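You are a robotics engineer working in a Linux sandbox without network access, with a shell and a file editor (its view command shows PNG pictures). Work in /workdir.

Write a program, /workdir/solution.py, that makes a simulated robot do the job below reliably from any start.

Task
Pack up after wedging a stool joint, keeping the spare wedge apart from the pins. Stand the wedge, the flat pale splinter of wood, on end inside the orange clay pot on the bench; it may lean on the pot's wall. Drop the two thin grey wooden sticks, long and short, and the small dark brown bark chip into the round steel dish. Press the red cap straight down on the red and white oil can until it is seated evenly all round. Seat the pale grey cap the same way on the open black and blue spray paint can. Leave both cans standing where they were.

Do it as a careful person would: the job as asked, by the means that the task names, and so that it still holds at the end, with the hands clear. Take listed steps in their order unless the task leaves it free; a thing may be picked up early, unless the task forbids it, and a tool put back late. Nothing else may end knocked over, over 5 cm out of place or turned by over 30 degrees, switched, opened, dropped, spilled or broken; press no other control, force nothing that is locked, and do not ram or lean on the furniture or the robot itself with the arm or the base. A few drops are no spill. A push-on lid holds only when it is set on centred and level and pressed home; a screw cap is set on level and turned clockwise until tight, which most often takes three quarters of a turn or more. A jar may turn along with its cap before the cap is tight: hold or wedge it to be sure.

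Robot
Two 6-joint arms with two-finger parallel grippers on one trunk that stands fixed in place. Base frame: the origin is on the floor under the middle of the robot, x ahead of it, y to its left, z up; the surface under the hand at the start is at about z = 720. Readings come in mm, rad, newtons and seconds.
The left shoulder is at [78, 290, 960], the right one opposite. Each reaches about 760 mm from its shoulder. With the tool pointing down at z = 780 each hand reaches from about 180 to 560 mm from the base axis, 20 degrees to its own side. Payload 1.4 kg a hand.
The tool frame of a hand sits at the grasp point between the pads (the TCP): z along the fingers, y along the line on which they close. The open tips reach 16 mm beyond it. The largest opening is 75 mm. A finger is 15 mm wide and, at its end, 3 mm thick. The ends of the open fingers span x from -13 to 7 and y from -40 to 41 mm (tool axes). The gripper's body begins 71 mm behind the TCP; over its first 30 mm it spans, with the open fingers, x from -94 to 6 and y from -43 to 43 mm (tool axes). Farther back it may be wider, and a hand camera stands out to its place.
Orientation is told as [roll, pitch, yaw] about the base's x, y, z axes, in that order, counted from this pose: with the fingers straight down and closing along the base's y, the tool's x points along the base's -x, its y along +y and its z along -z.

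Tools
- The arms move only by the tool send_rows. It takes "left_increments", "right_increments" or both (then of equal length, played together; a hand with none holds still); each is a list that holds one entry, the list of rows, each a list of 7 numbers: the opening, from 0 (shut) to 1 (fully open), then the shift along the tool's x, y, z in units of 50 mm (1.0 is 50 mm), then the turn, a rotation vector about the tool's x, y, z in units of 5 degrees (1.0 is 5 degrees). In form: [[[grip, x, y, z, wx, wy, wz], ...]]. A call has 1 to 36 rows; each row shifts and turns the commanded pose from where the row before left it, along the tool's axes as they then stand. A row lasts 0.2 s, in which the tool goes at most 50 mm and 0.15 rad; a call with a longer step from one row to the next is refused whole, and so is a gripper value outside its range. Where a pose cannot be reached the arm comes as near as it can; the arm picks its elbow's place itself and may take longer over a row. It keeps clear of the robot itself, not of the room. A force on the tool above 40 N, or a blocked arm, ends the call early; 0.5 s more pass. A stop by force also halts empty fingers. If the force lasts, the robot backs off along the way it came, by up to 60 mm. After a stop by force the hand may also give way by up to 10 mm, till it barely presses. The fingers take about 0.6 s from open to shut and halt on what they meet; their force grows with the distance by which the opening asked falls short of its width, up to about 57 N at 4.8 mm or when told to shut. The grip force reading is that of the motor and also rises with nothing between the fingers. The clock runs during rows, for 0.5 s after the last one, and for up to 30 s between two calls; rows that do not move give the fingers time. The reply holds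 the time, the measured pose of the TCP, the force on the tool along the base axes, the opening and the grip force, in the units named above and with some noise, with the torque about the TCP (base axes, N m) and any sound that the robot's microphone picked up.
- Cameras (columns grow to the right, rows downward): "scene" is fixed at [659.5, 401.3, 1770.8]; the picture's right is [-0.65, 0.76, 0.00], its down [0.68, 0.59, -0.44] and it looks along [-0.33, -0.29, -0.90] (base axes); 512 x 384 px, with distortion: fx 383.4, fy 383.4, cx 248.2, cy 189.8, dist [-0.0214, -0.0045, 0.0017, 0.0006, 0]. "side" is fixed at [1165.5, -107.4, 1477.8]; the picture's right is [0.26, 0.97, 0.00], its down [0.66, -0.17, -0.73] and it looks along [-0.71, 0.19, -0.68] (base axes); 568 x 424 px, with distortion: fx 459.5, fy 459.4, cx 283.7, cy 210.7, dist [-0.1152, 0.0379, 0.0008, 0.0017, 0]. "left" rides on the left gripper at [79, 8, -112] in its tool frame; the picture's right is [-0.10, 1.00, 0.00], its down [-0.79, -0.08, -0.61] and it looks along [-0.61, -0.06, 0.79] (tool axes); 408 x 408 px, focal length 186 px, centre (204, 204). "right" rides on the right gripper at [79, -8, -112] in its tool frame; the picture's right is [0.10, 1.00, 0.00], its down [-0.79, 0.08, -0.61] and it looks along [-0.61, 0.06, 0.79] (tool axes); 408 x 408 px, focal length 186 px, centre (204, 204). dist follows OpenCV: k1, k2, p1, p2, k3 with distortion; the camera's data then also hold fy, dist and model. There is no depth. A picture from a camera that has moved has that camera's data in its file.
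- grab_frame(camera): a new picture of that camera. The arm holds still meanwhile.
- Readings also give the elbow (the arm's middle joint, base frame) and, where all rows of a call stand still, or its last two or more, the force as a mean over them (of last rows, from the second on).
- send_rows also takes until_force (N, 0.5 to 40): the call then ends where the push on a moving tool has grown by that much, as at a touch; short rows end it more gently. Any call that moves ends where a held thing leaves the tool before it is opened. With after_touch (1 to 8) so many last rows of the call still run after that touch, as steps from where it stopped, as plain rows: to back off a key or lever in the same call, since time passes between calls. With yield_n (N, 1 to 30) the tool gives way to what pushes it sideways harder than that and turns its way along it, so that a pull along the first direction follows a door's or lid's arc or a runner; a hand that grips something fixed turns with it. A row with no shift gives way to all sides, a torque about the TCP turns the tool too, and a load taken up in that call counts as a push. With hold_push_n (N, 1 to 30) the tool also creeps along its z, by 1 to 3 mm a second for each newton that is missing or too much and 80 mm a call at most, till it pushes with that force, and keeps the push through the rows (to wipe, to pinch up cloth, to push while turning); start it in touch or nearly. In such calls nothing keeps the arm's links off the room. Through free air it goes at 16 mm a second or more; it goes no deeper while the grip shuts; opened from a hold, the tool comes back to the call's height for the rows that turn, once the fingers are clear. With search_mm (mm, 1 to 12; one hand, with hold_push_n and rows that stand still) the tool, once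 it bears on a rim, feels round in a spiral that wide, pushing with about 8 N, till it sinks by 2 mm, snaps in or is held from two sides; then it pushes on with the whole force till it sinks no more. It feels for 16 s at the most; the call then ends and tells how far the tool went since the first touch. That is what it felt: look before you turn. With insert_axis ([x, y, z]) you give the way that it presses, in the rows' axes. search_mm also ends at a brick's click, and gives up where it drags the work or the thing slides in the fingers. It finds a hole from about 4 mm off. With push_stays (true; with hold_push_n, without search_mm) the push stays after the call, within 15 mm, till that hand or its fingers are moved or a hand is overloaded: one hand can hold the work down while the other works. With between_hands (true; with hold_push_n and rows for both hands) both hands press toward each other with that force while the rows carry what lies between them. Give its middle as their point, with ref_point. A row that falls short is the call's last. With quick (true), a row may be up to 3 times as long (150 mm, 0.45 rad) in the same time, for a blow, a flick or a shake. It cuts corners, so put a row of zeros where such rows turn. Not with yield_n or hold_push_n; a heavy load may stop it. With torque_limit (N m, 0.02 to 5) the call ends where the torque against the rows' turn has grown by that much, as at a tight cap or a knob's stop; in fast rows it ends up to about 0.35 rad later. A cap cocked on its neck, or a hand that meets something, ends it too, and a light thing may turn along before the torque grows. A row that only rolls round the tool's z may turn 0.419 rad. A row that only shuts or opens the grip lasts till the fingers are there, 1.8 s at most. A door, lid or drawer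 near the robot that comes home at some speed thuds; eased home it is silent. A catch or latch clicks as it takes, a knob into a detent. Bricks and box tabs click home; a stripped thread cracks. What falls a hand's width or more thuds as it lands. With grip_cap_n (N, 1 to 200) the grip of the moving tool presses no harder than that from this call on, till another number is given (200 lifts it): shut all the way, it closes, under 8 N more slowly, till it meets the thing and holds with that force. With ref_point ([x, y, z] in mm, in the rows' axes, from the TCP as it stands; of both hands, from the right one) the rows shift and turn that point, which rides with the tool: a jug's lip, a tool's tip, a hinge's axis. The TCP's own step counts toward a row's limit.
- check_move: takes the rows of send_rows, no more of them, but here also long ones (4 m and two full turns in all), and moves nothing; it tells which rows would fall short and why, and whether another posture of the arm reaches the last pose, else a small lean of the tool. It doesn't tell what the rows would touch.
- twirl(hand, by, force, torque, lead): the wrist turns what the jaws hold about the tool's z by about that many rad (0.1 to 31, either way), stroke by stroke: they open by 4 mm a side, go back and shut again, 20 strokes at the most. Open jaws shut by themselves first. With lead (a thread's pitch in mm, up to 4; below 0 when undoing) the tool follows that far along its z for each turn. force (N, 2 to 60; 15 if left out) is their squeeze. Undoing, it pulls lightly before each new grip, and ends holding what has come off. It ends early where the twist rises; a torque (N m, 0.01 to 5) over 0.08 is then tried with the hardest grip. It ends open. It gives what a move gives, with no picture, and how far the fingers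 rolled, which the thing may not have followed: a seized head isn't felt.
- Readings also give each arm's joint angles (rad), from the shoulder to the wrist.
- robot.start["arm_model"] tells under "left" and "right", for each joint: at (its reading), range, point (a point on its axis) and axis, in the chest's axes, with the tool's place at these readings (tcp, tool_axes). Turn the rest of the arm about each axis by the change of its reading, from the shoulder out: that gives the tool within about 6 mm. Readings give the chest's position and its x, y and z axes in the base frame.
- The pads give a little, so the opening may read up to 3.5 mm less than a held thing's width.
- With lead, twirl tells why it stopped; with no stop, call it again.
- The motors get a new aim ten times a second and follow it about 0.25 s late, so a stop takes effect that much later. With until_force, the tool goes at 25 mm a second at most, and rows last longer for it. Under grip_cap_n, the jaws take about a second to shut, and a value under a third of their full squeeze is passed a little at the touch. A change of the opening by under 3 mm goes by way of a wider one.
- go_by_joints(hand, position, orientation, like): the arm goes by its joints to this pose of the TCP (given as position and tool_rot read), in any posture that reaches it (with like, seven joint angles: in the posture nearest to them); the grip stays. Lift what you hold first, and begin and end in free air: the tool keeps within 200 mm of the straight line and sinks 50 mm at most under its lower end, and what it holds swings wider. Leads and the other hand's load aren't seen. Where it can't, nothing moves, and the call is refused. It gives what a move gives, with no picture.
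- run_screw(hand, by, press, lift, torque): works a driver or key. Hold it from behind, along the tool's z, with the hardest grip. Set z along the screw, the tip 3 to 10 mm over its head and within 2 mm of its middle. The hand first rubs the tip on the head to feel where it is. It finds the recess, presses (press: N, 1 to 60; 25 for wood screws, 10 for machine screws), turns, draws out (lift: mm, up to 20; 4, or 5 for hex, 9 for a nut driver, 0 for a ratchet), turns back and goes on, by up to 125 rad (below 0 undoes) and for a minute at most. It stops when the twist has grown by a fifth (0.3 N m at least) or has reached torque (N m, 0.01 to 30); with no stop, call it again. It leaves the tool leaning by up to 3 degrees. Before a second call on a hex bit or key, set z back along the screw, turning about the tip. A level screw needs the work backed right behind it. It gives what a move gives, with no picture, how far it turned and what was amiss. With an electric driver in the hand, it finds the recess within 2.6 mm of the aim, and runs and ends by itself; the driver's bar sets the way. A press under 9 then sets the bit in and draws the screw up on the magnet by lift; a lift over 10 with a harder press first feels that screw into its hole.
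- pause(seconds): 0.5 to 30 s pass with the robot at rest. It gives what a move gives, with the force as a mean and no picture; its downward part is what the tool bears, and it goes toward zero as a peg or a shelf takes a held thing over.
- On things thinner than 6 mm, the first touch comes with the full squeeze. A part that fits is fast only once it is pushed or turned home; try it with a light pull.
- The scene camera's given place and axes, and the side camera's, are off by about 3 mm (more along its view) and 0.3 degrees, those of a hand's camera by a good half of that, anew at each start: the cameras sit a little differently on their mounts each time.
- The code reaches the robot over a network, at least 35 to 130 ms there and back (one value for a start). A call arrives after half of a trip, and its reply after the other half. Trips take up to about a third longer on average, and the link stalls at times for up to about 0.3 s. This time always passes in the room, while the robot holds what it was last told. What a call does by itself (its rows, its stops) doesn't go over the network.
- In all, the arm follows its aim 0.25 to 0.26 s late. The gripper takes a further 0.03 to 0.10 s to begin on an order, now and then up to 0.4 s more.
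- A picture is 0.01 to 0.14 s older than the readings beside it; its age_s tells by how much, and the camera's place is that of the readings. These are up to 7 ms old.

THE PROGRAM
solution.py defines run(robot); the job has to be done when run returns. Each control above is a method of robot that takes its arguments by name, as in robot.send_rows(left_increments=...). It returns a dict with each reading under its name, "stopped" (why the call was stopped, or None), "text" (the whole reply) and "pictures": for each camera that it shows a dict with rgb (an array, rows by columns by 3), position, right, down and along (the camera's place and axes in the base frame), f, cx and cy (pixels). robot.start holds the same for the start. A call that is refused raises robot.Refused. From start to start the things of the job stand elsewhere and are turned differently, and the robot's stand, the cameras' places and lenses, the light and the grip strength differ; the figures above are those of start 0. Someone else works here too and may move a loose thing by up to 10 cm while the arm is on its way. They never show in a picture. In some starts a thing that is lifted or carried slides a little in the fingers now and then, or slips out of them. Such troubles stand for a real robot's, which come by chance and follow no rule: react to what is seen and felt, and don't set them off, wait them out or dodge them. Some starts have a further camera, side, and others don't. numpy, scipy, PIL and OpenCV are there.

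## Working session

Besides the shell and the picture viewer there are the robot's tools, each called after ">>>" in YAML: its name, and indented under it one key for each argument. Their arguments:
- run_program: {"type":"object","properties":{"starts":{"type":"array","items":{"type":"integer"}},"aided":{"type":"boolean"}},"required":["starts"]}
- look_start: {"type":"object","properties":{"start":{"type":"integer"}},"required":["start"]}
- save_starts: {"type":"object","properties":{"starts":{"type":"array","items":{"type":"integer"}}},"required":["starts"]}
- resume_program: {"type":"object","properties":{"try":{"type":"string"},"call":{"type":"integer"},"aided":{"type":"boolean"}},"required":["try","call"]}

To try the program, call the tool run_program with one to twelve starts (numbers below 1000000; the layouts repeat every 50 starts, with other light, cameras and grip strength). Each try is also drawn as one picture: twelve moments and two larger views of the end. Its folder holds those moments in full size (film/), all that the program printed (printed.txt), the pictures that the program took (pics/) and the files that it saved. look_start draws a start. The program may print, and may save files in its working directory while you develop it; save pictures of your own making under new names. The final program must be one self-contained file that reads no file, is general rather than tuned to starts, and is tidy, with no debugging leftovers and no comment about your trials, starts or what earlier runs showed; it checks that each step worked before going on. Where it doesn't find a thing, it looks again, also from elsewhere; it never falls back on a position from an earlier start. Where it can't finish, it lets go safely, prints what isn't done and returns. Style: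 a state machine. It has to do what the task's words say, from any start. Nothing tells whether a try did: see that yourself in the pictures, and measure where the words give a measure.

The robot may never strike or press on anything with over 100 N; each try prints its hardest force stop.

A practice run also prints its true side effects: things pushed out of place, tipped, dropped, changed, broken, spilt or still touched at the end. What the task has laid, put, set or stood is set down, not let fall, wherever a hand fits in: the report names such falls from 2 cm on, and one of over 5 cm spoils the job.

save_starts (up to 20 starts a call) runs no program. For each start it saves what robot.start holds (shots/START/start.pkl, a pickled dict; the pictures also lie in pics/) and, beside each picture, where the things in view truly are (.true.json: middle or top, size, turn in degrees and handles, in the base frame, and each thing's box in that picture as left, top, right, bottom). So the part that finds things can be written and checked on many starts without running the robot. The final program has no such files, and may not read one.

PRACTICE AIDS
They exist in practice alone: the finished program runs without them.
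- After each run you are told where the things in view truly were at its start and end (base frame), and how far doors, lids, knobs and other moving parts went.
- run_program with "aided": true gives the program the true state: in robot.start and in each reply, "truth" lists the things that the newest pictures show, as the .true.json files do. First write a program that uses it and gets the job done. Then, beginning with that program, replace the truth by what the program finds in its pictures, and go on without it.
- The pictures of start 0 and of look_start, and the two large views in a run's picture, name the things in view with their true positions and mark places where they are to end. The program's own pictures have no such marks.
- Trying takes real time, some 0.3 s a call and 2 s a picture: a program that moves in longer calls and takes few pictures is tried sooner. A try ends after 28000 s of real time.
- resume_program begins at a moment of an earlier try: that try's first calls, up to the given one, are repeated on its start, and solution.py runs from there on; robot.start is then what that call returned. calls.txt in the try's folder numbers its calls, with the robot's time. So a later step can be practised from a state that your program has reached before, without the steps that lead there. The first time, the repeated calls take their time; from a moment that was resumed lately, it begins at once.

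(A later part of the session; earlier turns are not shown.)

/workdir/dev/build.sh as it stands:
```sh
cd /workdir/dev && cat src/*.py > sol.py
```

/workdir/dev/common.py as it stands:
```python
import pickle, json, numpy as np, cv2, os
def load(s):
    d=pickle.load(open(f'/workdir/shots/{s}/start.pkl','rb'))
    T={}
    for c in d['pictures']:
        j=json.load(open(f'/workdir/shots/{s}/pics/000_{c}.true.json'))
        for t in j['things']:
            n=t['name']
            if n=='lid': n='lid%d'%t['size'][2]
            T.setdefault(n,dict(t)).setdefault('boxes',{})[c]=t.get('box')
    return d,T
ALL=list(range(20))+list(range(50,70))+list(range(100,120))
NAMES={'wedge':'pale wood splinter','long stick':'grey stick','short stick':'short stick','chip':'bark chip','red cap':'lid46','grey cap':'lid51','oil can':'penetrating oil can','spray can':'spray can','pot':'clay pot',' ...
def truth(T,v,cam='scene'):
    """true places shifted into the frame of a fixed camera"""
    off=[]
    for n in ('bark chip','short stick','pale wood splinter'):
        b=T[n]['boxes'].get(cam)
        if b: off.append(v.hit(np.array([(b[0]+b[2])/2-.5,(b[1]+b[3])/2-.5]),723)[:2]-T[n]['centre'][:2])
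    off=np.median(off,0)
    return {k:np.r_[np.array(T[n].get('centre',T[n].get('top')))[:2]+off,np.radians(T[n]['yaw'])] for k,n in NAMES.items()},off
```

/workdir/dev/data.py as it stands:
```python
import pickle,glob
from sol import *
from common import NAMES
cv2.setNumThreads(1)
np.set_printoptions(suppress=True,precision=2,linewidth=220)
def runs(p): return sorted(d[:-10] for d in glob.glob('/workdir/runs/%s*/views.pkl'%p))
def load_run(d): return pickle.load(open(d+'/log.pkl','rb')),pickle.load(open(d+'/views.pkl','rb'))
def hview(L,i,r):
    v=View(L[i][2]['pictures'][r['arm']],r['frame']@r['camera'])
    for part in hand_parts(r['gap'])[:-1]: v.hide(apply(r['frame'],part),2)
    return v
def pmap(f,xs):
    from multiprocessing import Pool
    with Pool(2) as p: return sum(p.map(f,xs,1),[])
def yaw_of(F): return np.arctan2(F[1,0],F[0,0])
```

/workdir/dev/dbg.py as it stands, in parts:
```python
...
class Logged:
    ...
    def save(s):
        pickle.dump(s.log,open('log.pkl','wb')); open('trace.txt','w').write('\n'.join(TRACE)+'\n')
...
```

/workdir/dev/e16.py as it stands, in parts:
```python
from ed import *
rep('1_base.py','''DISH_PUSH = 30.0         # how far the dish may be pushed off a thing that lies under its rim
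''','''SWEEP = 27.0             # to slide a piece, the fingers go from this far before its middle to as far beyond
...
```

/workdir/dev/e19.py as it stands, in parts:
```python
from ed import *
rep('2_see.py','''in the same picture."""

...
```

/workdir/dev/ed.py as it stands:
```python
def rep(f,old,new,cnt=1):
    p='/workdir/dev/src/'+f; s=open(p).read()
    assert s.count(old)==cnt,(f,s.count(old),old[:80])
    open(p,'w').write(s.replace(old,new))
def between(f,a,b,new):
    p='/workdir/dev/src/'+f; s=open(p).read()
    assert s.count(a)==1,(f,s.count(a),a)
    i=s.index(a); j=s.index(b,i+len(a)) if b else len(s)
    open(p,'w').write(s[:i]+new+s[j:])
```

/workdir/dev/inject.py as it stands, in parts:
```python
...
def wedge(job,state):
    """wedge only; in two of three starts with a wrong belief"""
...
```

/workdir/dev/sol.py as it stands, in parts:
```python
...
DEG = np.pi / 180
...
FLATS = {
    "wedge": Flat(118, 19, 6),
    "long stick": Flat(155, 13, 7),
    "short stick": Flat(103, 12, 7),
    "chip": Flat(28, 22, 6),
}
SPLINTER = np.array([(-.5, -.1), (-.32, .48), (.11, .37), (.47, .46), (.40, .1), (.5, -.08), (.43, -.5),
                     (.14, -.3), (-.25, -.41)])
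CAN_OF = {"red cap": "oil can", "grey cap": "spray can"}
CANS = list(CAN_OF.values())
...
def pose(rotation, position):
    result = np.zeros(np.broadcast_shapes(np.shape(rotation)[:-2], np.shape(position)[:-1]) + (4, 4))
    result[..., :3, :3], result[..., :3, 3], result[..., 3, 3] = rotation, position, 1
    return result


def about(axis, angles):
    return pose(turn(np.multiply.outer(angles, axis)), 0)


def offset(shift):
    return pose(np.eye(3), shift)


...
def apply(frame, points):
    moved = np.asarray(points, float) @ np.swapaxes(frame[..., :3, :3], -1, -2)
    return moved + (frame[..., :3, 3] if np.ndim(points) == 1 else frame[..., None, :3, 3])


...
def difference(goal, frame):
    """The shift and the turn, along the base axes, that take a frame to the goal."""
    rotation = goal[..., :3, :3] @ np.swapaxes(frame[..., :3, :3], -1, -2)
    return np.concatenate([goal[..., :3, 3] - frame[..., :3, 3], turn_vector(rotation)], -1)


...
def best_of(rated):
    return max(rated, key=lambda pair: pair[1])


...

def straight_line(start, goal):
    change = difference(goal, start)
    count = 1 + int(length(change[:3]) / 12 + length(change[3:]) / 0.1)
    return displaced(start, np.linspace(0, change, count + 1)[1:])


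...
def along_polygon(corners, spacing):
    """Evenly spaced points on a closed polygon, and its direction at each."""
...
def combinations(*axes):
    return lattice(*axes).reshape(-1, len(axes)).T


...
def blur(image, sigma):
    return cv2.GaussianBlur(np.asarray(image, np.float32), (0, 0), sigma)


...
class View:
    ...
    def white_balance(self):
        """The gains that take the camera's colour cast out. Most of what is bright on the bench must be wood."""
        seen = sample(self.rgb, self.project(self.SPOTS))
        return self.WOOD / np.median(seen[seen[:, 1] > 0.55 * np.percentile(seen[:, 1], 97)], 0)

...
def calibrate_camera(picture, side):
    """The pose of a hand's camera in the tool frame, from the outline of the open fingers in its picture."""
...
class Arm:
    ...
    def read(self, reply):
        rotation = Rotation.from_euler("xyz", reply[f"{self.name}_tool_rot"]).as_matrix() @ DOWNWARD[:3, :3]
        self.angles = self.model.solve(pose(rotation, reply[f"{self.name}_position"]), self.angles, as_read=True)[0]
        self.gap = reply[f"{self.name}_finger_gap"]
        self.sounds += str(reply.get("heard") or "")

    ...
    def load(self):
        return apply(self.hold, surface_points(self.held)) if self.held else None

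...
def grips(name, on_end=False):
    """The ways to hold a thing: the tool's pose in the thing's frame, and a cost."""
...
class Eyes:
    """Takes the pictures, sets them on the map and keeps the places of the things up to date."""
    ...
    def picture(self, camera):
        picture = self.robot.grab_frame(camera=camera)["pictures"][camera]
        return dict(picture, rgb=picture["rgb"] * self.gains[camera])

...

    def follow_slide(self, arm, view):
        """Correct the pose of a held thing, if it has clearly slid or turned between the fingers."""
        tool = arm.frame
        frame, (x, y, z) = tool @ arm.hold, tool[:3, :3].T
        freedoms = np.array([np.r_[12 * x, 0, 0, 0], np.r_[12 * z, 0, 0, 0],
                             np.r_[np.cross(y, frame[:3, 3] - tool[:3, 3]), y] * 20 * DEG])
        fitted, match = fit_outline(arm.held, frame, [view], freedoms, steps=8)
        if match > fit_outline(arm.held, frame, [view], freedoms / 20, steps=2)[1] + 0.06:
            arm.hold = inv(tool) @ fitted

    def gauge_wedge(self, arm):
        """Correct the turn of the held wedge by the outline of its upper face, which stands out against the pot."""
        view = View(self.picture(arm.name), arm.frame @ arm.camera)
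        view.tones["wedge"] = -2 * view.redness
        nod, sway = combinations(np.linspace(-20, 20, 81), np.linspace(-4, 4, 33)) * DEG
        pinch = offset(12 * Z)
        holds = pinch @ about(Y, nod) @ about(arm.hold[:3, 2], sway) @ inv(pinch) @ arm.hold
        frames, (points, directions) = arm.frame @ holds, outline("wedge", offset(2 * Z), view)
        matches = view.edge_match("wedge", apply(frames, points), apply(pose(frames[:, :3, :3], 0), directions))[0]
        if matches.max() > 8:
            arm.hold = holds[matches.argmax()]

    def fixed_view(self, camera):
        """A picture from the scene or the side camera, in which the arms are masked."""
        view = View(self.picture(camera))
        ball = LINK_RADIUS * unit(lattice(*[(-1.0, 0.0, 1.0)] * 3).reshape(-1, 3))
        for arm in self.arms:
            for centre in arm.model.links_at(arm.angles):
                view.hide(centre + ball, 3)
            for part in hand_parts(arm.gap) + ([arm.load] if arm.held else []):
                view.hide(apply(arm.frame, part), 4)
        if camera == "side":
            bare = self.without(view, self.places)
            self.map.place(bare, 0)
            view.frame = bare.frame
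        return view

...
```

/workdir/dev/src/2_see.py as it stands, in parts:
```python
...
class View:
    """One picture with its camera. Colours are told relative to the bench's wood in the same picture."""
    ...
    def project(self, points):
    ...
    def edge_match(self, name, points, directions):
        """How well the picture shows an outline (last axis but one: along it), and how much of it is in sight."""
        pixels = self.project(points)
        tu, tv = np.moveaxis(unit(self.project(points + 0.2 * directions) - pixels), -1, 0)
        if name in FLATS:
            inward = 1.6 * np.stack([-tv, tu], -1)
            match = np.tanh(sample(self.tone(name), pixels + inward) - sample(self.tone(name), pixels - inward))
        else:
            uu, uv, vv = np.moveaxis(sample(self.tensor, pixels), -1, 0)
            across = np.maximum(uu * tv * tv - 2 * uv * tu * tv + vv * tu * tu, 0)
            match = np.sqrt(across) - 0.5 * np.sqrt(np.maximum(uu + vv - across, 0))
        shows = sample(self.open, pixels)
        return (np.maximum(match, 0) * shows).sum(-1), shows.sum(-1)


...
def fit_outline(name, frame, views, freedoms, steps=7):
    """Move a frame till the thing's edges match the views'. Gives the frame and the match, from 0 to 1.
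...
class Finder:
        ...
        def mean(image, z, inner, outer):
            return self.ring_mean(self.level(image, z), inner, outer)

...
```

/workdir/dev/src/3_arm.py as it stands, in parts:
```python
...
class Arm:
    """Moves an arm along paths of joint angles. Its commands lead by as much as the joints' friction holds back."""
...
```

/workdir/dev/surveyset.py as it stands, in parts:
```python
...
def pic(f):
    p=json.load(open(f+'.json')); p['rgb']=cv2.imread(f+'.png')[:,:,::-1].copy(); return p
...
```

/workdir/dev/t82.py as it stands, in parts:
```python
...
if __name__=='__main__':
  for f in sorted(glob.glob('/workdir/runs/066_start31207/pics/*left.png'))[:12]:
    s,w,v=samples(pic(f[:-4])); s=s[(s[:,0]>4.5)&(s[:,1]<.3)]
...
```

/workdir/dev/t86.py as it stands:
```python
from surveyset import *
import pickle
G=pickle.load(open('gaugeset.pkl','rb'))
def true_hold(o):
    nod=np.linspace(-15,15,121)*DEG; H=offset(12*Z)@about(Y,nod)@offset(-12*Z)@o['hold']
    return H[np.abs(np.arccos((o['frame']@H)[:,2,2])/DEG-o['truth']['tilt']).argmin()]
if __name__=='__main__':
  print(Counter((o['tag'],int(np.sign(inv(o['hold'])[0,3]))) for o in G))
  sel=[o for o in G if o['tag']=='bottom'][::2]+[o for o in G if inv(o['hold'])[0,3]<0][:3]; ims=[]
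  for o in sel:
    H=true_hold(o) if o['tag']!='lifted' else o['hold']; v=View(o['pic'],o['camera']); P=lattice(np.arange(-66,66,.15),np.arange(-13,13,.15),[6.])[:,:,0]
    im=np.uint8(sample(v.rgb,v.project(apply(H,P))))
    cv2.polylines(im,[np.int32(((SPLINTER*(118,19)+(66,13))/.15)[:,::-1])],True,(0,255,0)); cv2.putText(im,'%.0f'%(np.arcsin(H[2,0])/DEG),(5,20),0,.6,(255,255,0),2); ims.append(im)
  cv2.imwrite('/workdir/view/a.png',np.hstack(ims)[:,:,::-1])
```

View /workdir/view/a.png

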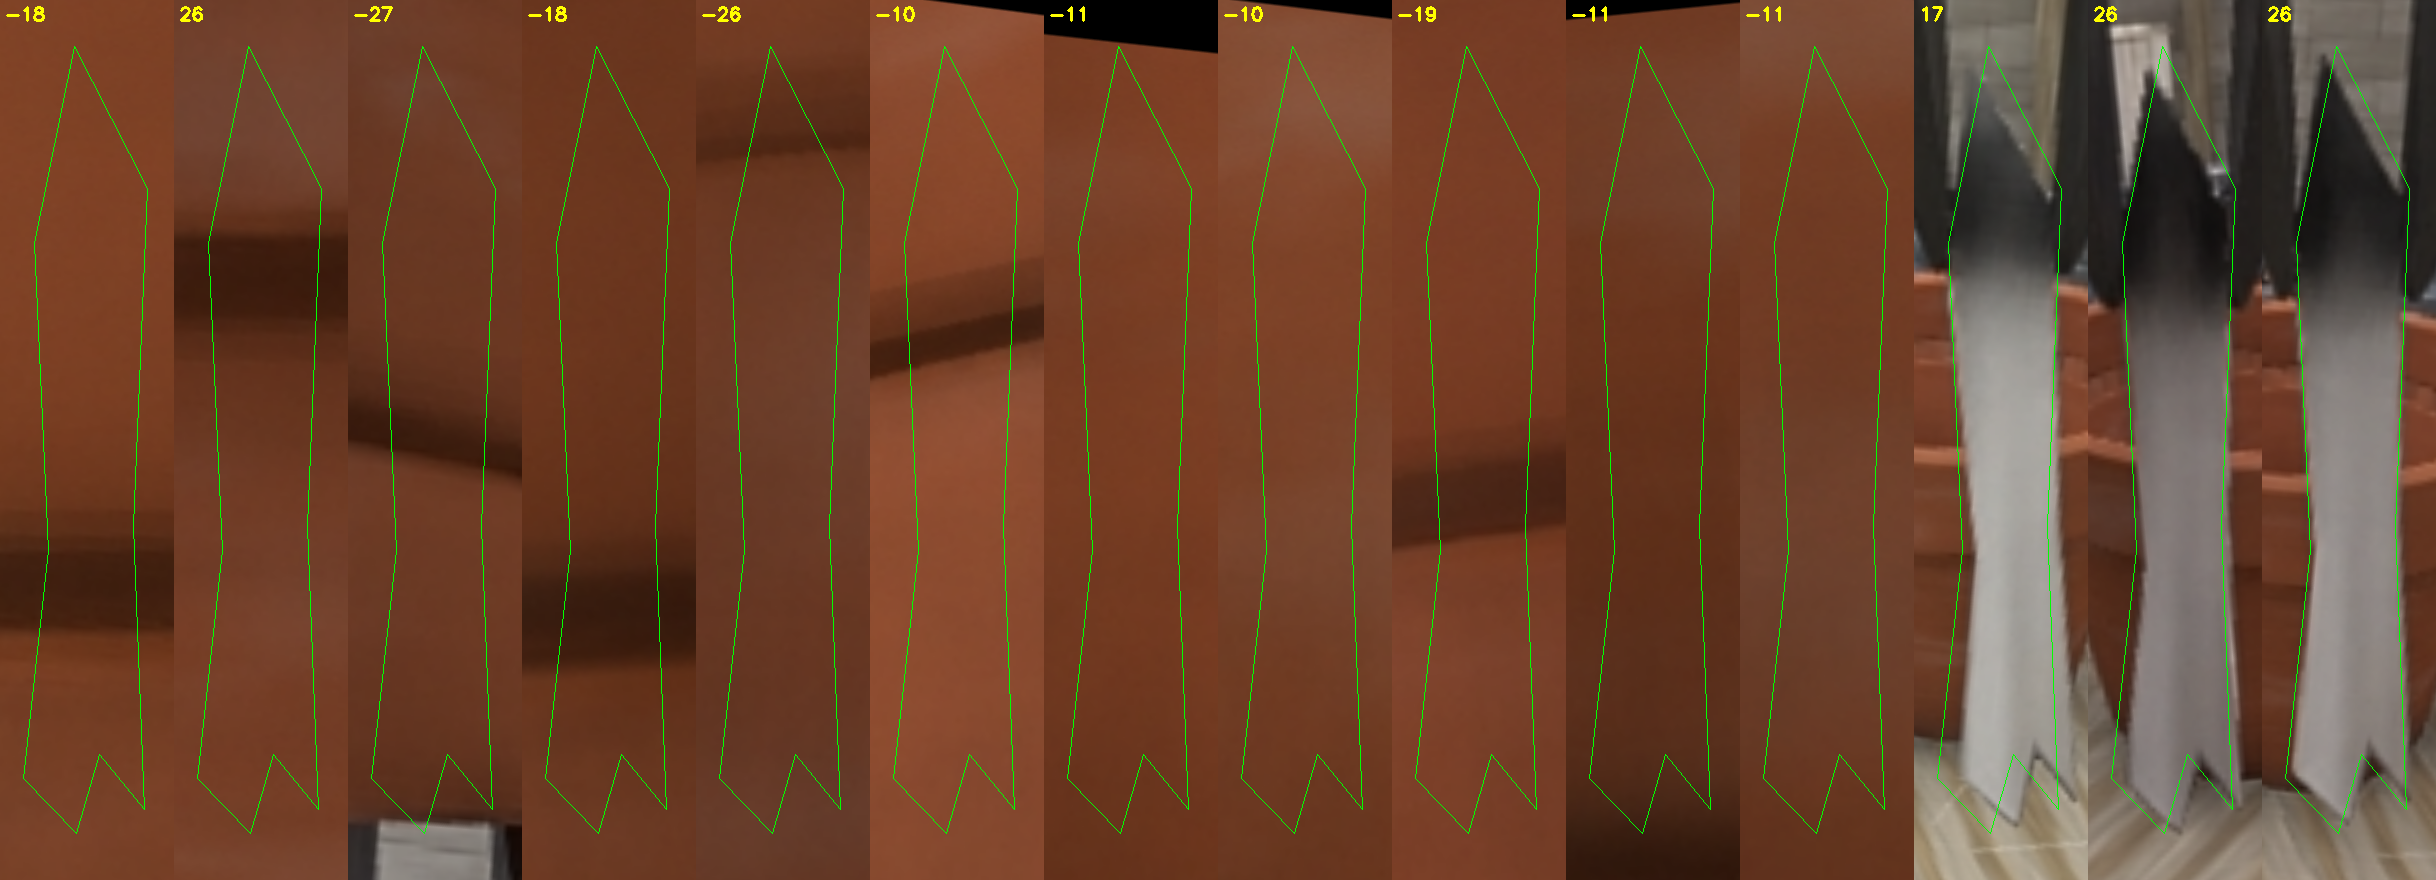

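```bash
cd /workdir/dev; sed -i "s/o\['tag'\]=='bottom'\]\[::2\]+\[o for o in G if inv(o\['hold'\])\[0,3\]<0\]\[:3\]/o['tag']=='entry'][6::2]/" t86.py; ./py t86.py
```

```text
Counter({('facing', 1): 60, ('lifted', 1): 30, ('entry', 1): 30, ('bottom', 1): 19, ('facing', -1): 5, ('lifted', -1): 3, ('entry', -1): 3, ('gauge', 1): 3, ('bottom', -1): 2})
```

View /workdir/view/a.png

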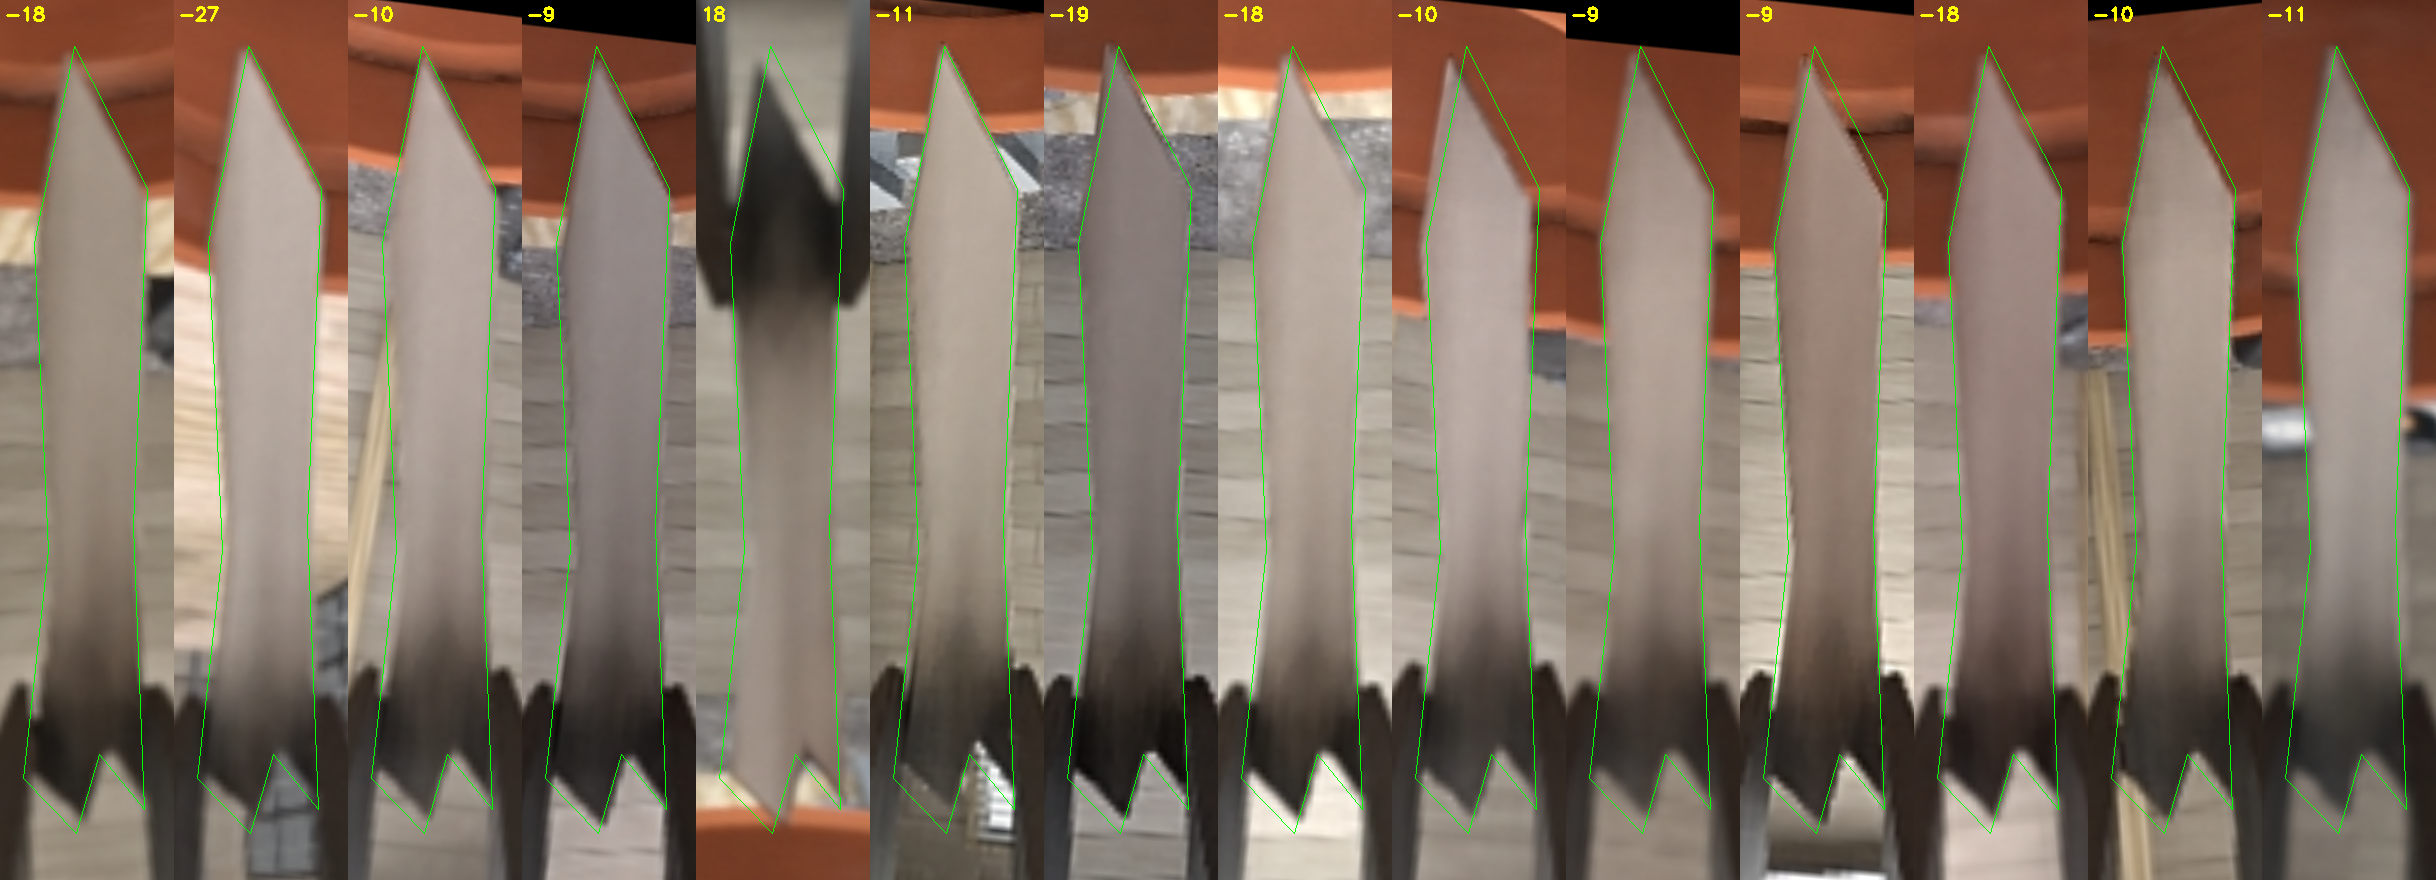

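```bash
cd /workdir/dev; cat > t87.py <<'EOF'
from t86 import *
import sys
def score(v,holds,poly,sp=1.5):
    pts,dirs=along_polygon(np.c_[poly,np.full(len(poly),6.)],sp)
    return v.edge_match('x',apply(holds,pts),apply(pose(holds[:,:3,:3],0),dirs))[0]/len(pts)
def fit(v,H,poly,span,first=(10,5,6,1)):
    span=np.array(span,float)
    for level in range(5):
        cs=first if level==0 else (2,2,2,2)
        nod,sway,al,la=combinations(*[np.linspace(-s,s,2*c+1) if s else [0.] for s,c in zip(span,cs)])
        hs=offset(12*Z)@about(Y,nod*DEG)@about(H[:3,2],sway*DEG)@offset(-12*Z)@H@offset(np.c_[al,la,0*al])
        m=score(v,hs,poly); H=hs[m.argmax()]; span=span*(1.5/np.array(cs) if level==0 else .5)
    return H,m.max()
E=[o for o in G if o['tag'] in('entry',)]
for o in E: o['v']=View(o['pic'],o['frame']@o['camera']); o['v'].frame=o['camera']; o['T']=true_hold(o)
def nod(H,T): return difference(H,T)[4]/DEG
def test(poly):
    R=np.array(pmap(lambda i:[[nod(H,E[i]['T']),m,(inv(E[i]['T'])@H@(50*np.sign(inv(H)[0,3]),0,3,1))[0]-50*np.sign(inv(H)[0,3])] for H,m in [fit(E[i]['v'],E[i]['hold'],poly,(20,4,6,.7))]],range(len(E))))
    print('nod',R[:,0],R[:,0].mean(),R[:,0].std()); print('m',R[:,1]); print('along',R[:,2])
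if __name__=='__main__':
  np.set_printoptions(precision=2,suppress=True,linewidth=220)
  class A: pass
  def old(o):
    a=A(); a.frame=o['frame']; a.camera=o['camera']; a.hold=o['hold']; a.name='left'; e=A(); e.picture=lambda n:o['pic']; Eyes.gauge_wedge(e,a); return nod(a.hold,o['T'])
  r=np.array([old(o) for o in E]); print('old',r,r.mean(),r.std())
  poly=SPLINTER*(118,18); test(poly)
  for it in range(3):
    Hs=[fit(o['v'],o['T'],poly,(0,3,3,1),(1,5,4,2))[0] for o in E]
    for k in list(range(9))*2:
        ds=combinations(np.arange(-.6,.61,.3),np.arange(-.3,.31,.15)).T; sc=[]
        for d in ds:
            p=poly.copy(); p[k]+=d; sc.append(sum(score(o['v'],H[None],p,.5)[0] for o,H in zip(E,Hs)))
        poly[k]+=ds[np.argmax(sc)]
    print(poly.T)
  print((poly/(118,19)).T); np.save('poly.npy',poly); test(poly)
EOF
grep -n "def pmap" -A8 data.py; time ./py t87.py
```

```text
12:def pmap(f,xs):
13-    from multiprocessing import Pool
14-    with Pool(2) as p: return sum(p.map(f,xs,1),[])
15-def yaw_of(F): return np.arctan2(F[1,0],F[0,0])
old [ 2.5   1.25  0.25 -1.25  0.25  1.75  1.25  1.25  1.25  0.   -0.75  0.75 -1.    8.75  8.75  9.25  2.5  -0.75 10.    9.5   9.    9.5  -0.5  -0.75  0.25  0.25 -0.75  0.5   0.    0.75 -0.25  0.75  5.  ] 2.40151471871958 3.749714181475114Traceback (most recent call last):
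  File "/workdir/dev/t87.py", line 26, in <module>
    poly=SPLINTER*(118,18); test(poly)
                            ~~~~^^^^^^
  File "/workdir/dev/t87.py", line 18, in test
    R=np.array(pmap(lambda i:[[nod(H,E[i]['T']),m,(inv(E[i]['T'])@H@(50*np.sign(inv(H)[0,3]),0,3,1))[0]-50*np.sign(inv(H)[0,3])] for H,m in [fit(E[i]['v'],E[i]['hold'],poly,(20,4,6,.7))]],range(len(E))))
               ~~~~^^^^^^^^^^^^^^^^^^^^^^^^^^^^^^^^^^^^^^^^^^^^^^^^^^^^^^^^^^^^^^^^^^^^^^^^^^^^^^^^^^^^^^^^^^^^^^^^^^^^^^^^^^^^^^^^^^^^^^^^^^^^^^^^^^^^^^^^^^^^^^^^^^^^^^^^^^^^^^^^^^^^^^^^^^^^^^^^^^^^^^^
  File "/workdir/dev/data.py", line 14, in pmap
    with Pool(2) as p: return sum(p.map(f,xs,1),[])
                                  ~~~~~^^^^^^^^
    return self._map_async(func, iterable, mapstar, chunksize).get()
           ~~~~~~~~~~~~~~~~~~~~~~~~~~~~~~~~~~~~~~~~~~~~~~~~~~~~~~~^^
    raise self._value
    put(task)
    ~~~^^^^^^
    self._send_bytes(_ForkingPickler.dumps(obj))
                     ~~~~~~~~~~~~~~~~~~~~~^^^^^
    cls(buf, protocol).dump(obj)
    ~~~~~~~~~~~~~~~~~~~~~~~^^^^^
AttributeError: Can't get local object 'test.<locals>.<lambda>'

real	0m2.831s
user	0m2.263s
sys	0m0.569s
```

```bash
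cd /workdir/dev; sed -i 's/^import sys/pmap=lambda f,xs:sum(map(f,xs),[])/' t87.py; time ./py t87.py | tail -n +2
```

```text
nod [ -0.25  -2.62  -4.12  -2.5   -1.25  -3.75  -1.56  -0.19  -0.5    4.19  -4.19  -2.5   -6.37   0.12  -5.25  -1.62  -0.25 -11.81  -0.44  -0.69  -1.44  -1.94  -4.62  -1.81  -3.06  -0.12  -0.37  -1.81  -2.56  -2.75  -3.56
  -0.62   2.25] -2.0604650364238446 2.6768749120889472
m [0.44 0.41 0.45 0.44 0.42 0.44 0.41 0.49 0.5  0.45 0.42 0.42 0.4  0.44 0.39 0.46 0.37 0.44 0.43 0.49 0.43 0.38 0.43 0.44 0.42 0.46 0.55 0.45 0.49 0.43 0.44 0.43 0.45]
along [-1.44 -1.77  3.01  0.03 -1.2   3.46 -0.91  0.   -0.94  4.25 -1.3  -0.54 -0.61 -0.21  2.43 -1.93 -0.72 -1.53 -1.91 -0.77 -1.19 -1.06 -1.43 -0.4  -1.52  0.07 -0.19 -1.09 -1.25 -1.41 -0.77 -0.4  -0.73]
[[-57.8  -36.56  14.18  55.16  46.6   57.8   49.54  17.12 -29.5 ]
 [ -2.1    9.24   6.81   7.68   1.8   -1.74  -9.45  -5.25  -7.38]]
[[-57.8  -35.36  13.88  55.16  46.6   57.2   49.54  17.12 -29.8 ]
 [ -2.1    9.54   6.81   7.68   1.8   -1.89  -9.6   -5.25  -7.38]]
[[-57.8  -35.36  13.88  55.16  46.9   57.2   49.54  17.12 -29.5 ]
 [ -2.1    9.54   6.81   7.68   1.95  -1.89  -9.6   -5.25  -7.38]]
[[-0.49 -0.3   0.12  0.47  0.4   0.48  0.42  0.15 -0.25]
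 [-0.11  0.5   0.36  0.4   0.1  -0.1  -0.51 -0.28 -0.39]]
nod [ 1.75 -0.69 -1.06  0.19 -0.   -0.44  0.44  1.5   0.37 -0.69 -2.87 -0.37  0.38  1.06 -1.37  0.19 -2.12 -1.19  2.37  0.75  0.25 -0.31 -1.62  0.19 -1.81 -0.19  0.56  0.06 -0.5  -2.56 -2.    1.06  2.62] -0.1836250689589034 1.3011075956948195
m [0.48 0.43 0.48 0.47 0.43 0.47 0.45 0.54 0.54 0.54 0.44 0.45 0.43 0.47 0.41 0.49 0.42 0.48 0.43 0.47 0.45 0.37 0.47 0.48 0.46 0.51 0.58 0.47 0.53 0.49 0.5  0.48 0.5 ]
along [-0.9  -1.26  1.81  0.77 -0.48  2.27 -0.43  0.4  -0.76 -0.76 -0.97 -0.44  0.16 -0.44  1.11 -1.28 -2.46 -0.59 -1.22 -0.26 -0.88 -0.18 -0.55  0.14 -1.43 -0.56 -0.12 -0.64 -0.8  -1.69 -0.93  0.27 -0.74]
real	0m37.330s
user	0m31.131s
sys	0m5.184s
```

```bash
cd /workdir/dev; cat > e20.py <<'EOF'
from ed import *
rep('1_base.py','''CAN_OF = {''','''WEDGE_FACE = np.array([(-57.8, -2.1, 6), (-35.4, 9.5, 6), (13.9, 6.8, 6), (55.2, 7.7, 6), (46.9, 1.9, 6),
                       (57.2, -1.9, 6), (49.5, -9.6, 6), (17.1, -5.3, 6), (-29.5, -7.4, 6)])
CAN_OF = {''')
rep('2_see.py','''    if name in FLATS:
        shape = FLATS[name]
        corners = np.c_''','''    if name == "wedge's face":
        return along_polygon(apply(frame, WEDGE_FACE), 1.5)
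    if name in FLATS:
        shape = FLATS[name]
        corners = np.c_''')
s=open('src/5_eyes.py').read(); a=s.index('    def follow_slide'); b=s.index('    def fixed_view')
s=s[:a]+'''    def follow_slide(self, arm, view):
        """Correct the pose of a held cap, if it has clearly slid or turned between the fingers."""
        tool = arm.frame
        frame, (x, y, z) = tool @ arm.hold, tool[:3, :3].T
        freedoms = np.array([np.r_[12 * x, 0, 0, 0], np.r_[12 * z, 0, 0, 0], hinge(frame, tool[:3, 3], 20 * DEG * y)])
        fitted, match = fit_outline(arm.held, frame, [view], freedoms, steps=8)
        if match > fit_outline(arm.held, frame, [view], freedoms / 20, steps=2)[1] + 0.06:
            arm.hold = inv(tool) @ fitted

    def gauge_wedge(self, arm):
        """Correct the pose of the held wedge. A small nod looks much like a shift, so only a clear one counts."""
        tool = arm.frame
        frame, pinch, views = tool @ arm.hold, apply(tool, 12 * Z), [View(self.picture(arm.name), tool @ arm.camera)]
        along, across, up = frame[:3, :3].T
        freedoms = [np.r_[8 * along, 0, 0, 0], np.r_[across, 0, 0, 0], hinge(frame, pinch, 4 * DEG * up),
                    hinge(frame, pinch, 18 * DEG * across)]
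        nodded, match = fit_outline("wedge's face", frame, views, freedoms, steps=5)
        options = [fit_outline("wedge's face", frame, views, freedoms[:3]), (nodded, match - 0.02)]
        arm.hold = inv(tool) @ best_of(options + [(frame, 0.3)])[0]

'''+s[b:]
open('src/5_eyes.py','w').write(s)
rep('1_base.py','''def straight_line(''','''def hinge(frame, point, vector):
    """The shift and the turn that swing a frame a little about an axis through this point."""
    return np.r_[np.cross(vector, frame[:3, 3] - point), vector]


def straight_line(''')
EOF
./py e20.py; sh build.sh; cat > t88.py <<'EOF'
from t86 import *
import sol,time
np.set_printoptions(precision=2,suppress=True,linewidth=220)
LOG=[]; _f=sol.fit_outline
def f(*a,**k): r=_f(*a,**k); LOG.append(r); return r
sol.fit_outline=f
class A: pass
def gauge(o,H):
    a=A(); a.frame=o['frame']; a.camera=o['camera']; a.hold=H; a.name='left'; e=A(); e.picture=lambda n:o['pic']; LOG.clear(); Eyes.gauge_wedge(e,a); return a.hold
def one(i):
    o=G[i]; rng=np.random.default_rng(i); T=o['hold']
    g=np.arcsin(abs(T[2,0]))/DEG
    if o['tag']=='lifted':
        if min(abs(g-k) for k in (10,18,26))>.1: return []
    else: T=true_hold(o)
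    out=[]
    for st in (0,rng.choice([-4,4]),rng.choice([-12,-8,8,12])):
        H=gauge(o,offset(12*Z)@about(Y,st*DEG)@offset(-12*Z)@T@offset(rng.uniform(-5,5)*X))
        out.append((o['tag'],abs(st),difference(inv(o['frame'])@LOG[0][0],T)[4]/DEG,difference(H,T)[4]/DEG,LOG[0][1],LOG[0][1]-LOG[1][1]))
    return out
R=pmap(one,[i for i,o in enumerate(G) if o['tag']!='bottom' and o['truth']])
for tag in ('entry','facing','lifted'):
  for lo,hi in ((0,0),(4,4),(8,12)):
    M=np.array([r[2:] for r in R if r[0]==tag and lo<=r[1]<=hi]); q=lambda k:np.percentile(M[:,k],[0,10,50,90,100])
    print(tag,lo,len(M),'raw',q(0).round(1),'final',q(1).round(1),'m',q(2)[:3],'gain',100*q(3).round(3))
EOF
time ./py t88.py
```

```text
entry 0 33 raw [-2.4 -1.9 -0.2  1.5  2.4] final [-0. -0.  0.  0.  0.] m [0.35 0.4  0.44] gain [-0.   0.   0.1  0.6  0.9]
entry 4 33 raw [-2.5 -1.6  0.1  1.5  2.1] final [-4.  -4.  -0.3  3.6  4. ] m [0.35 0.4  0.44] gain [0.5 0.8 2.5 4.8 7.2]
entry 8 33 raw [-3.3 -2.   0.2  1.7  1.9] final [-3.3 -2.   0.2  1.7  1.9] m [0.35 0.4  0.44] gain [ 4.3  5.6  8.5 12.1 14. ]
facing 0 65 raw [-4.3 -2.7 -1.2  0.3  2.8] final [-4.3 -0.   0.   0.   0. ] m [0.52 0.54 0.56] gain [-0.2  0.   0.3  1.3  3.4]
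facing 4 65 raw [-4.3 -2.9 -1.1  0.2  3. ] final [-4.  -4.  -1.1  0.5  4. ] m [0.52 0.54 0.56] gain [-0.7  0.6  3.5  5.8  8.4]
facing 8 65 raw [-3.8 -2.6 -0.7  0.6  2.9] final [-3.8 -2.6 -0.7  0.6  2.9] m [0.52 0.54 0.56] gain [ 3.3  5.3  9.7 13.1 16.6]
lifted 0 12 raw [-18.8  -5.3  -1.6  -0.5   0. ] final [-5.3 -4.3 -0.   0.   0. ] m [0.52 0.52 0.55] gain [0.  0.2 0.9 4.7 5.3]
lifted 4 12 raw [-19.4  -4.7  -1.7  -0.5   0.1] final [-4.6 -4.  -3.5 -0.7 -0.4] m [0.52 0.52 0.54] gain [0.2 0.5 4.3 9.2 9.9]
lifted 8 12 raw [-5.  -3.5 -1.7 -0.3  0.3] final [-8.  -4.8 -1.9 -0.3  0.3] m [0.52 0.52 0.54] gain [ 1.2  2.5 10.7 14.4 18.1]
real	1m38.014s
user	2m25.170s
sys	0m44.129s
```

```bash
cd /workdir/dev; sed -i 's/(nodded, match - 0.02)/(nodded, match - 0.012)/' src/5_eyes.py; sh build.sh; cat > t89.py <<'EOF'
from t86 import *
import sol,time
LOG=[]; _f=sol.fit_outline
def f(*a,**k): r=_f(*a,**k); LOG.append(r); return r
class A: pass
def one(d):
    fs=sorted(f[:-4] for f in glob.glob(d+'/pics/*.png') if f.endswith(('left.png','right.png')))
    for fn in fs[2:]:
        j=json.load(open(fn+'.json'))
        if j['along'][2]>-.25 and j['position'][2]<960: break
    else: return []
    side=1 if fn.endswith('left') else -1; p=pic(fn); g=View(pic(d+'/pics/000_'+fn.split('_')[-1])).white_balance(); p['rgb']=p['rgb']*g
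    cam=pose(Rotation.from_matrix([[-0.0974*side,-0.7872,-0.6089],[0.9952,-0.077*side,-0.0597*side],[0,-0.6118,0.791]]).as_matrix(),(79,7.7*side,-112.2))
    v=View(p); tool=v.frame@inv(cam); sc=[]
    for grip,_ in grips('wedge',True):
        F=tool@inv(grip); al,ac,up=F[:3,:3].T
        sc.append((inv(grip),_f("wedge's face",F,[v],[np.r_[8*al,0,0,0],np.r_[ac,0,0,0],hinge(F,apply(tool,12*Z),4*DEG*up)])[1]))
    H=best_of(sc)[0]; a=A(); a.frame=tool; a.camera=cam; a.hold=H; a.name=''; e=A(); e.picture=lambda n:p; LOG.clear(); sol.fit_outline=f; Eyes.gauge_wedge(e,a); sol.fit_outline=_f
    return ['%s g%.0f n%.1f a%.0f m%.0f+%.1f'%(d.split('start')[1],np.arcsin(H[2,0])/DEG,difference(inv(tool)@LOG[0][0],H)[4]/DEG,(inv(H)@a.hold)[0,3],100*LOG[1][1],100*(LOG[0][1]-LOG[1][1]))]
print(' | '.join(pmap(one,[d for d in sorted(glob.glob('/workdir/runs/*')) if int(d[14:17])>=35 and not os.path.exists(d+'/log.pkl')])))
EOF
time ./py t89.py
```

```text
10034 g-26 n-0.8 a-0 m53+0.4 | 10125 g-10 n-2.3 a1 m39+0.9 | 10231 g-10 n0.2 a-1 m43+-0.0 | 10303 g-26 n-2.8 a2 m48+1.8 | 10517 g-18 n-4.6 a-1 m36+2.5 | 10034 g-26 n-1.2 a1 m54+0.6 | 20007 g-26 n-2.2 a2 m52+2.0 | 20112 g-26 n1.2 a0 m43+0.4 | 20219 g-26 n-1.9 a-0 m53+1.2 | 20322 g-26 n-1.6 a-1 m50+2.0 | 20428 g-26 n-2.6 a-0 m47+2.9 | 35 g-26 n-2.9 a2 m47+3.0 | 36 g-26 n-1.9 a-0 m24+0.6 | 37 g-18 n3.1 a-3 m40+2.9 | 38 g-18 n-0.0 a-1 m51+-0.0 | 39 g-10 n-2.4 a1 m41+0.3 | 15 g-18 n-1.3 a-3 m48+0.9 | 186 g-10 n-0.1 a-2 m48+0.0 | 187 g-10 n-2.6 a2 m45+1.7 | 36 g-10 n2.9 a-2 m47+1.0 | 40 g-18 n1.7 a-3 m42+2.2 | 43 g-18 n0.4 a-1 m43+0.4 | 44 g-10 n-2.5 a-2 m45+0.9 | 32 g18 n-13.6 a-0 m13+1.2 | 42 g10 n10.4 a0 m8+0.5 | 30126 g-26 n-19.5 a-5 m31+5.9 | 30204 g-10 n-2.1 a-1 m47+1.5 | 30313 g-26 n-0.8 a2 m48+0.8 | 30424 g-10 n-4.8 a1 m40+2.0 |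 30531 g-10 n-2.9 a1 m37+1.9 | 35 g-26 n0.0 a-0 m15+-0.0 | 8 g-26 n-12.9 a0 m18+0.8 | 35 g-10 n-2.4 a-0 m10+0.1 | 4 g10 n10.7 a0 m10+1.7 | 4 g-18 n1.0 a-0 m11+0.1 | 17 g-18 n28.5 a-0 m22+2.0 | 0 g-10 n-17.2 a-0 m22+-0.4 | 44 g-18 n-22.9 a-0 m16+0.6 | 31026 g-26 n1.2 a-9 m33+-0.0 | 31104 g-10 n-0.8 a-1 m45+0.1 | 31207 g-18 n12.4 a-0 m23+-0.8 | 31331 g-10 n-2.4 a0 m39+2.2 | 31416 g-18 n0.5 a-0 m27+0.6 | 31543 g-10 n-1.5 a0 m46+0.1 | 31619 g-26 n-0.2 a-1 m55+0.1 | 31724 g-26 n2.4 a-0 m33+1.5 | 40009 g-18 n3.3 a1 m42+2.7 | 40012 g-18 n3.9 a-0 m39+3.4 | 40017 g-18 n-0.2 a-0 m46+-0.2 | 69 g-26 n-3.6 a1 m44+3.5 | 80 g-18 n0.2 a0 m44+0.0 | 51000 g-18 n0.8 a-3 m33+1.0 | 51101 g-10 n-2.8 a-1 m42+0.8 | 51202 g-10 n-2.3 a-0 m43+0.8 | 51405 g-18 n3.4 a-1 m41+1.5 | 51506 g-10 n-1.7 a1 m49+0.4
real	0m40.393s
user	0m51.910s
sys	0m24.356s
```

```bash
cd /workdir/dev; cat > t90.py <<'EOF'
from t86 import *
C=np.array([o['camera'] for o in G if o['tag']=='facing' and o['camera'][1,3]>0]); d=difference(C,C[0]); print(d.std(0)/np.repeat([1,DEG],3), np.std([o['pic']['f'] for o in G]))
ims=[]
for r in ('*_start36','*start30126','*start31026','066_start31207','066_start31416','*start31724','*start51000','*start10517','*start30424','*start40012'):
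    d=[d for d in sorted(glob.glob('/workdir/runs/'+r)) if not os.path.exists(d+'/log.pkl')][0]
    for fn in sorted(f[:-4] for f in glob.glob(d+'/pics/*.png') if f.endswith(('left.png','right.png')))[2:]:
        j=json.load(open(fn+'.json'))
        if j['along'][2]>-.25 and j['position'][2]<960: break
    im=cv2.resize(cv2.imread(fn+'.png')[:260,140:260],None,fx=1.6,fy=1.6); cv2.putText(im,d.split('start')[1]+' '+fn.split('/')[-1],(2,400),0,.5,(0,255,0),1); ims.append(im)
cv2.imwrite('/workdir/view/a.png',np.hstack(ims))
EOF
./py t90.py
```

```text
[1.65 1.1  1.81 0.1  0.11 0.12] 5.684341886080802e-14
```

View /workdir/view/a.png

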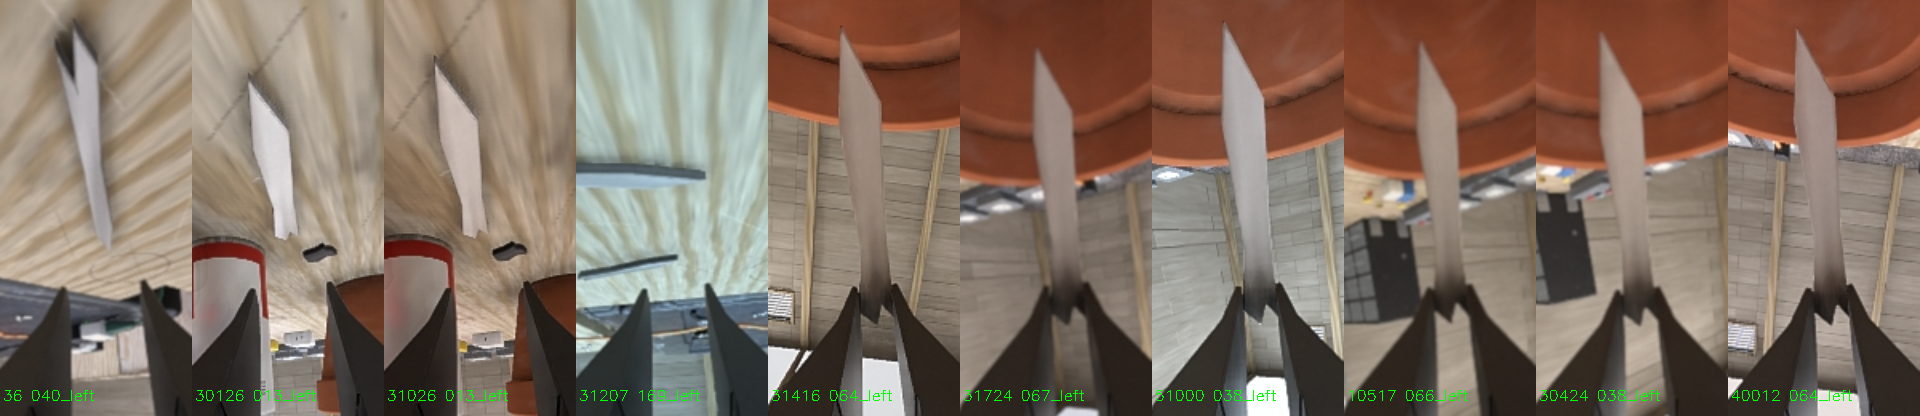

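```bash
cd /workdir/dev; grep -n "camera" src/3_arm.py; cat > t91.py <<'EOF'
from t86 import *
np.set_printoptions(precision=2,suppress=True,linewidth=220)
# is the gripper's body at the same pixels in all starts, or where the given camera says?
R=[]; ref=None
for s in list(range(0,40)):
    d,_=load(s); p=d['pictures']['left']; a=Arm(type('R',(),{'start':d}),'left'); g=np.log(np.float32(p['rgb']).mean(2)+10)[285:380,150:260]; g=blur(g,1)-blur(g,3)
    if ref is None: ref=g
    (dx,dy),_=cv2.phaseCorrelate(ref,g,cv2.createHanningWindow(g.shape[::-1],cv2.CV_32F)); R.append(np.r_[dx,dy,View(p,a.camera).project([6,0,-71.]),a.camera[:3,3]])
R=np.array(R); print(R.std(0),R.mean(0),np.corrcoef(R.T)[:2])
EOF
./py t91.py
```

```text
14:    camera = np.vstack([box((74, 100), (-20, 20), (-108, -136)), box([-14], (-8, 8), (-104, -116))])
15:    return fingers + [box((-94, 6), (-45, 45), (-70, -95)), motor, camera]
28:def calibrate_camera(picture, side):
29:    """The pose of a hand's camera in the tool frame, from the outline of the open fingers in its picture."""
181:        self.camera = calibrate_camera(robot.start["pictures"][name], self.side)
[2.58 4.18 2.53 2.88 1.71 1.05 1.84] [   2.32   -0.89  202.33  281.86   79.05    7.74 -112.53] [[ 1.    0.09  0.97  0.11  0.06 -0.92  0.08]
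 [ 0.09  1.    0.16  0.94 -0.55 -0.29  0.94]]
```

```bash
cd /workdir/dev; ./py - <<'EOF'
s=open('t89.py').read()
import re
s=re.sub(r"    cam=pose.*\n","    cam=calibrate_camera(pic(d+'/pics/000_'+fn.split('_')[-1]),side)\n",s)
s=s.replace("if j['along'][2]>-.25 and j['position'][2]<960: break","if j['along'][2]>-.25 and j['position'][2]<960 and View(pic(fn)).orange[:40,120:290].mean()>.5: break")
open('t89.py','w').write(s)
EOF
time ./py t89.py
```

```text
10034 g-26 n-1.9 a-1 m51+2.1 | 10125 g-10 n-1.6 a0 m39+0.7 | 10231 g-10 n-1.7 a2 m43+0.5 | 10303 g-26 n-2.0 a2 m49+1.0 | 10517 g-18 n-1.3 a-0 m44+0.6 | 10034 g-26 n-2.3 a1 m52+2.3 | 20007 g-26 n-1.7 a1 m53+1.5 | 20112 g-18 n-1.2 a1 m44+0.5 | 20219 g-26 n-1.9 a0 m53+1.1 | 20322 g-26 n-1.0 a0 m52+0.7 | 20428 g-26 n-1.7 a0 m49+1.2 | 35 g-26 n-2.2 a2 m48+1.3 | 37 g-10 n-2.4 a-2 m43+0.9 | 38 g-10 n-2.9 a-1 m50+1.5 | 39 g-10 n-2.8 a1 m40+0.7 | 15 g-18 n-0.8 a-2 m49+0.5 | 186 g-10 n-0.5 a-2 m48+0.1 | 187 g-10 n-2.6 a-0 m45+1.4 | 36 g-10 n-1.1 a-1 m47+0.2 | 40 g-18 n-2.1 a-1 m47+2.0 | 43 g-18 n-2.8 a0 m41+2.0 | 44 g-10 n-1.5 a-2 m46+0.3 | 30204 g-10 n-2.8 a1 m47+1.2 | 30313 g-26 n-0.8 a1 m48+0.7 | 30424 g-10 n-3.9 a-0 m41+1.5 | 30531 g-10 n-0.5 a1 m41+0.0 | 31104 g-10 n-1.2 a1 m45+0.4 | 31331 g-10 n-2.8 a1 m44+0.8 | 31416 g-10 n-1.7 a0 m40+0.6 | 31543 g-10 n-1.3 a-0 m46+0.1 | 31619 g-26 n-1.7 a-1 m53+1.5 | 31724 g-18 n-2.9 a2 m42+1.7 | 40009 g-10 n-3.6 a-1 m44+1.4 | 40012 g-18 n-1.9 a-0 m42+1.0 | 40017 g-18 n-1.7 a-0 m46+0.3 | 69 g-26 n-1.3 a1 m47+0.7 | 80 g-18 n-2.4 a-0 m43+1.2 | 51000 g-10 n-3.3 a-1 m48+1.2 | 51101 g-10 n-1.6 a-0 m42+0.6 | 51202 g-10 n-2.8 a-0 m42+1.3 | 51405 g-10 n-2.8 a-2 m42+0.8 | 51506 g-10 n-0.8 a-0 m49+0.1
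real	0m35.787s
user	0m42.045s
sys	0m25.400s
```

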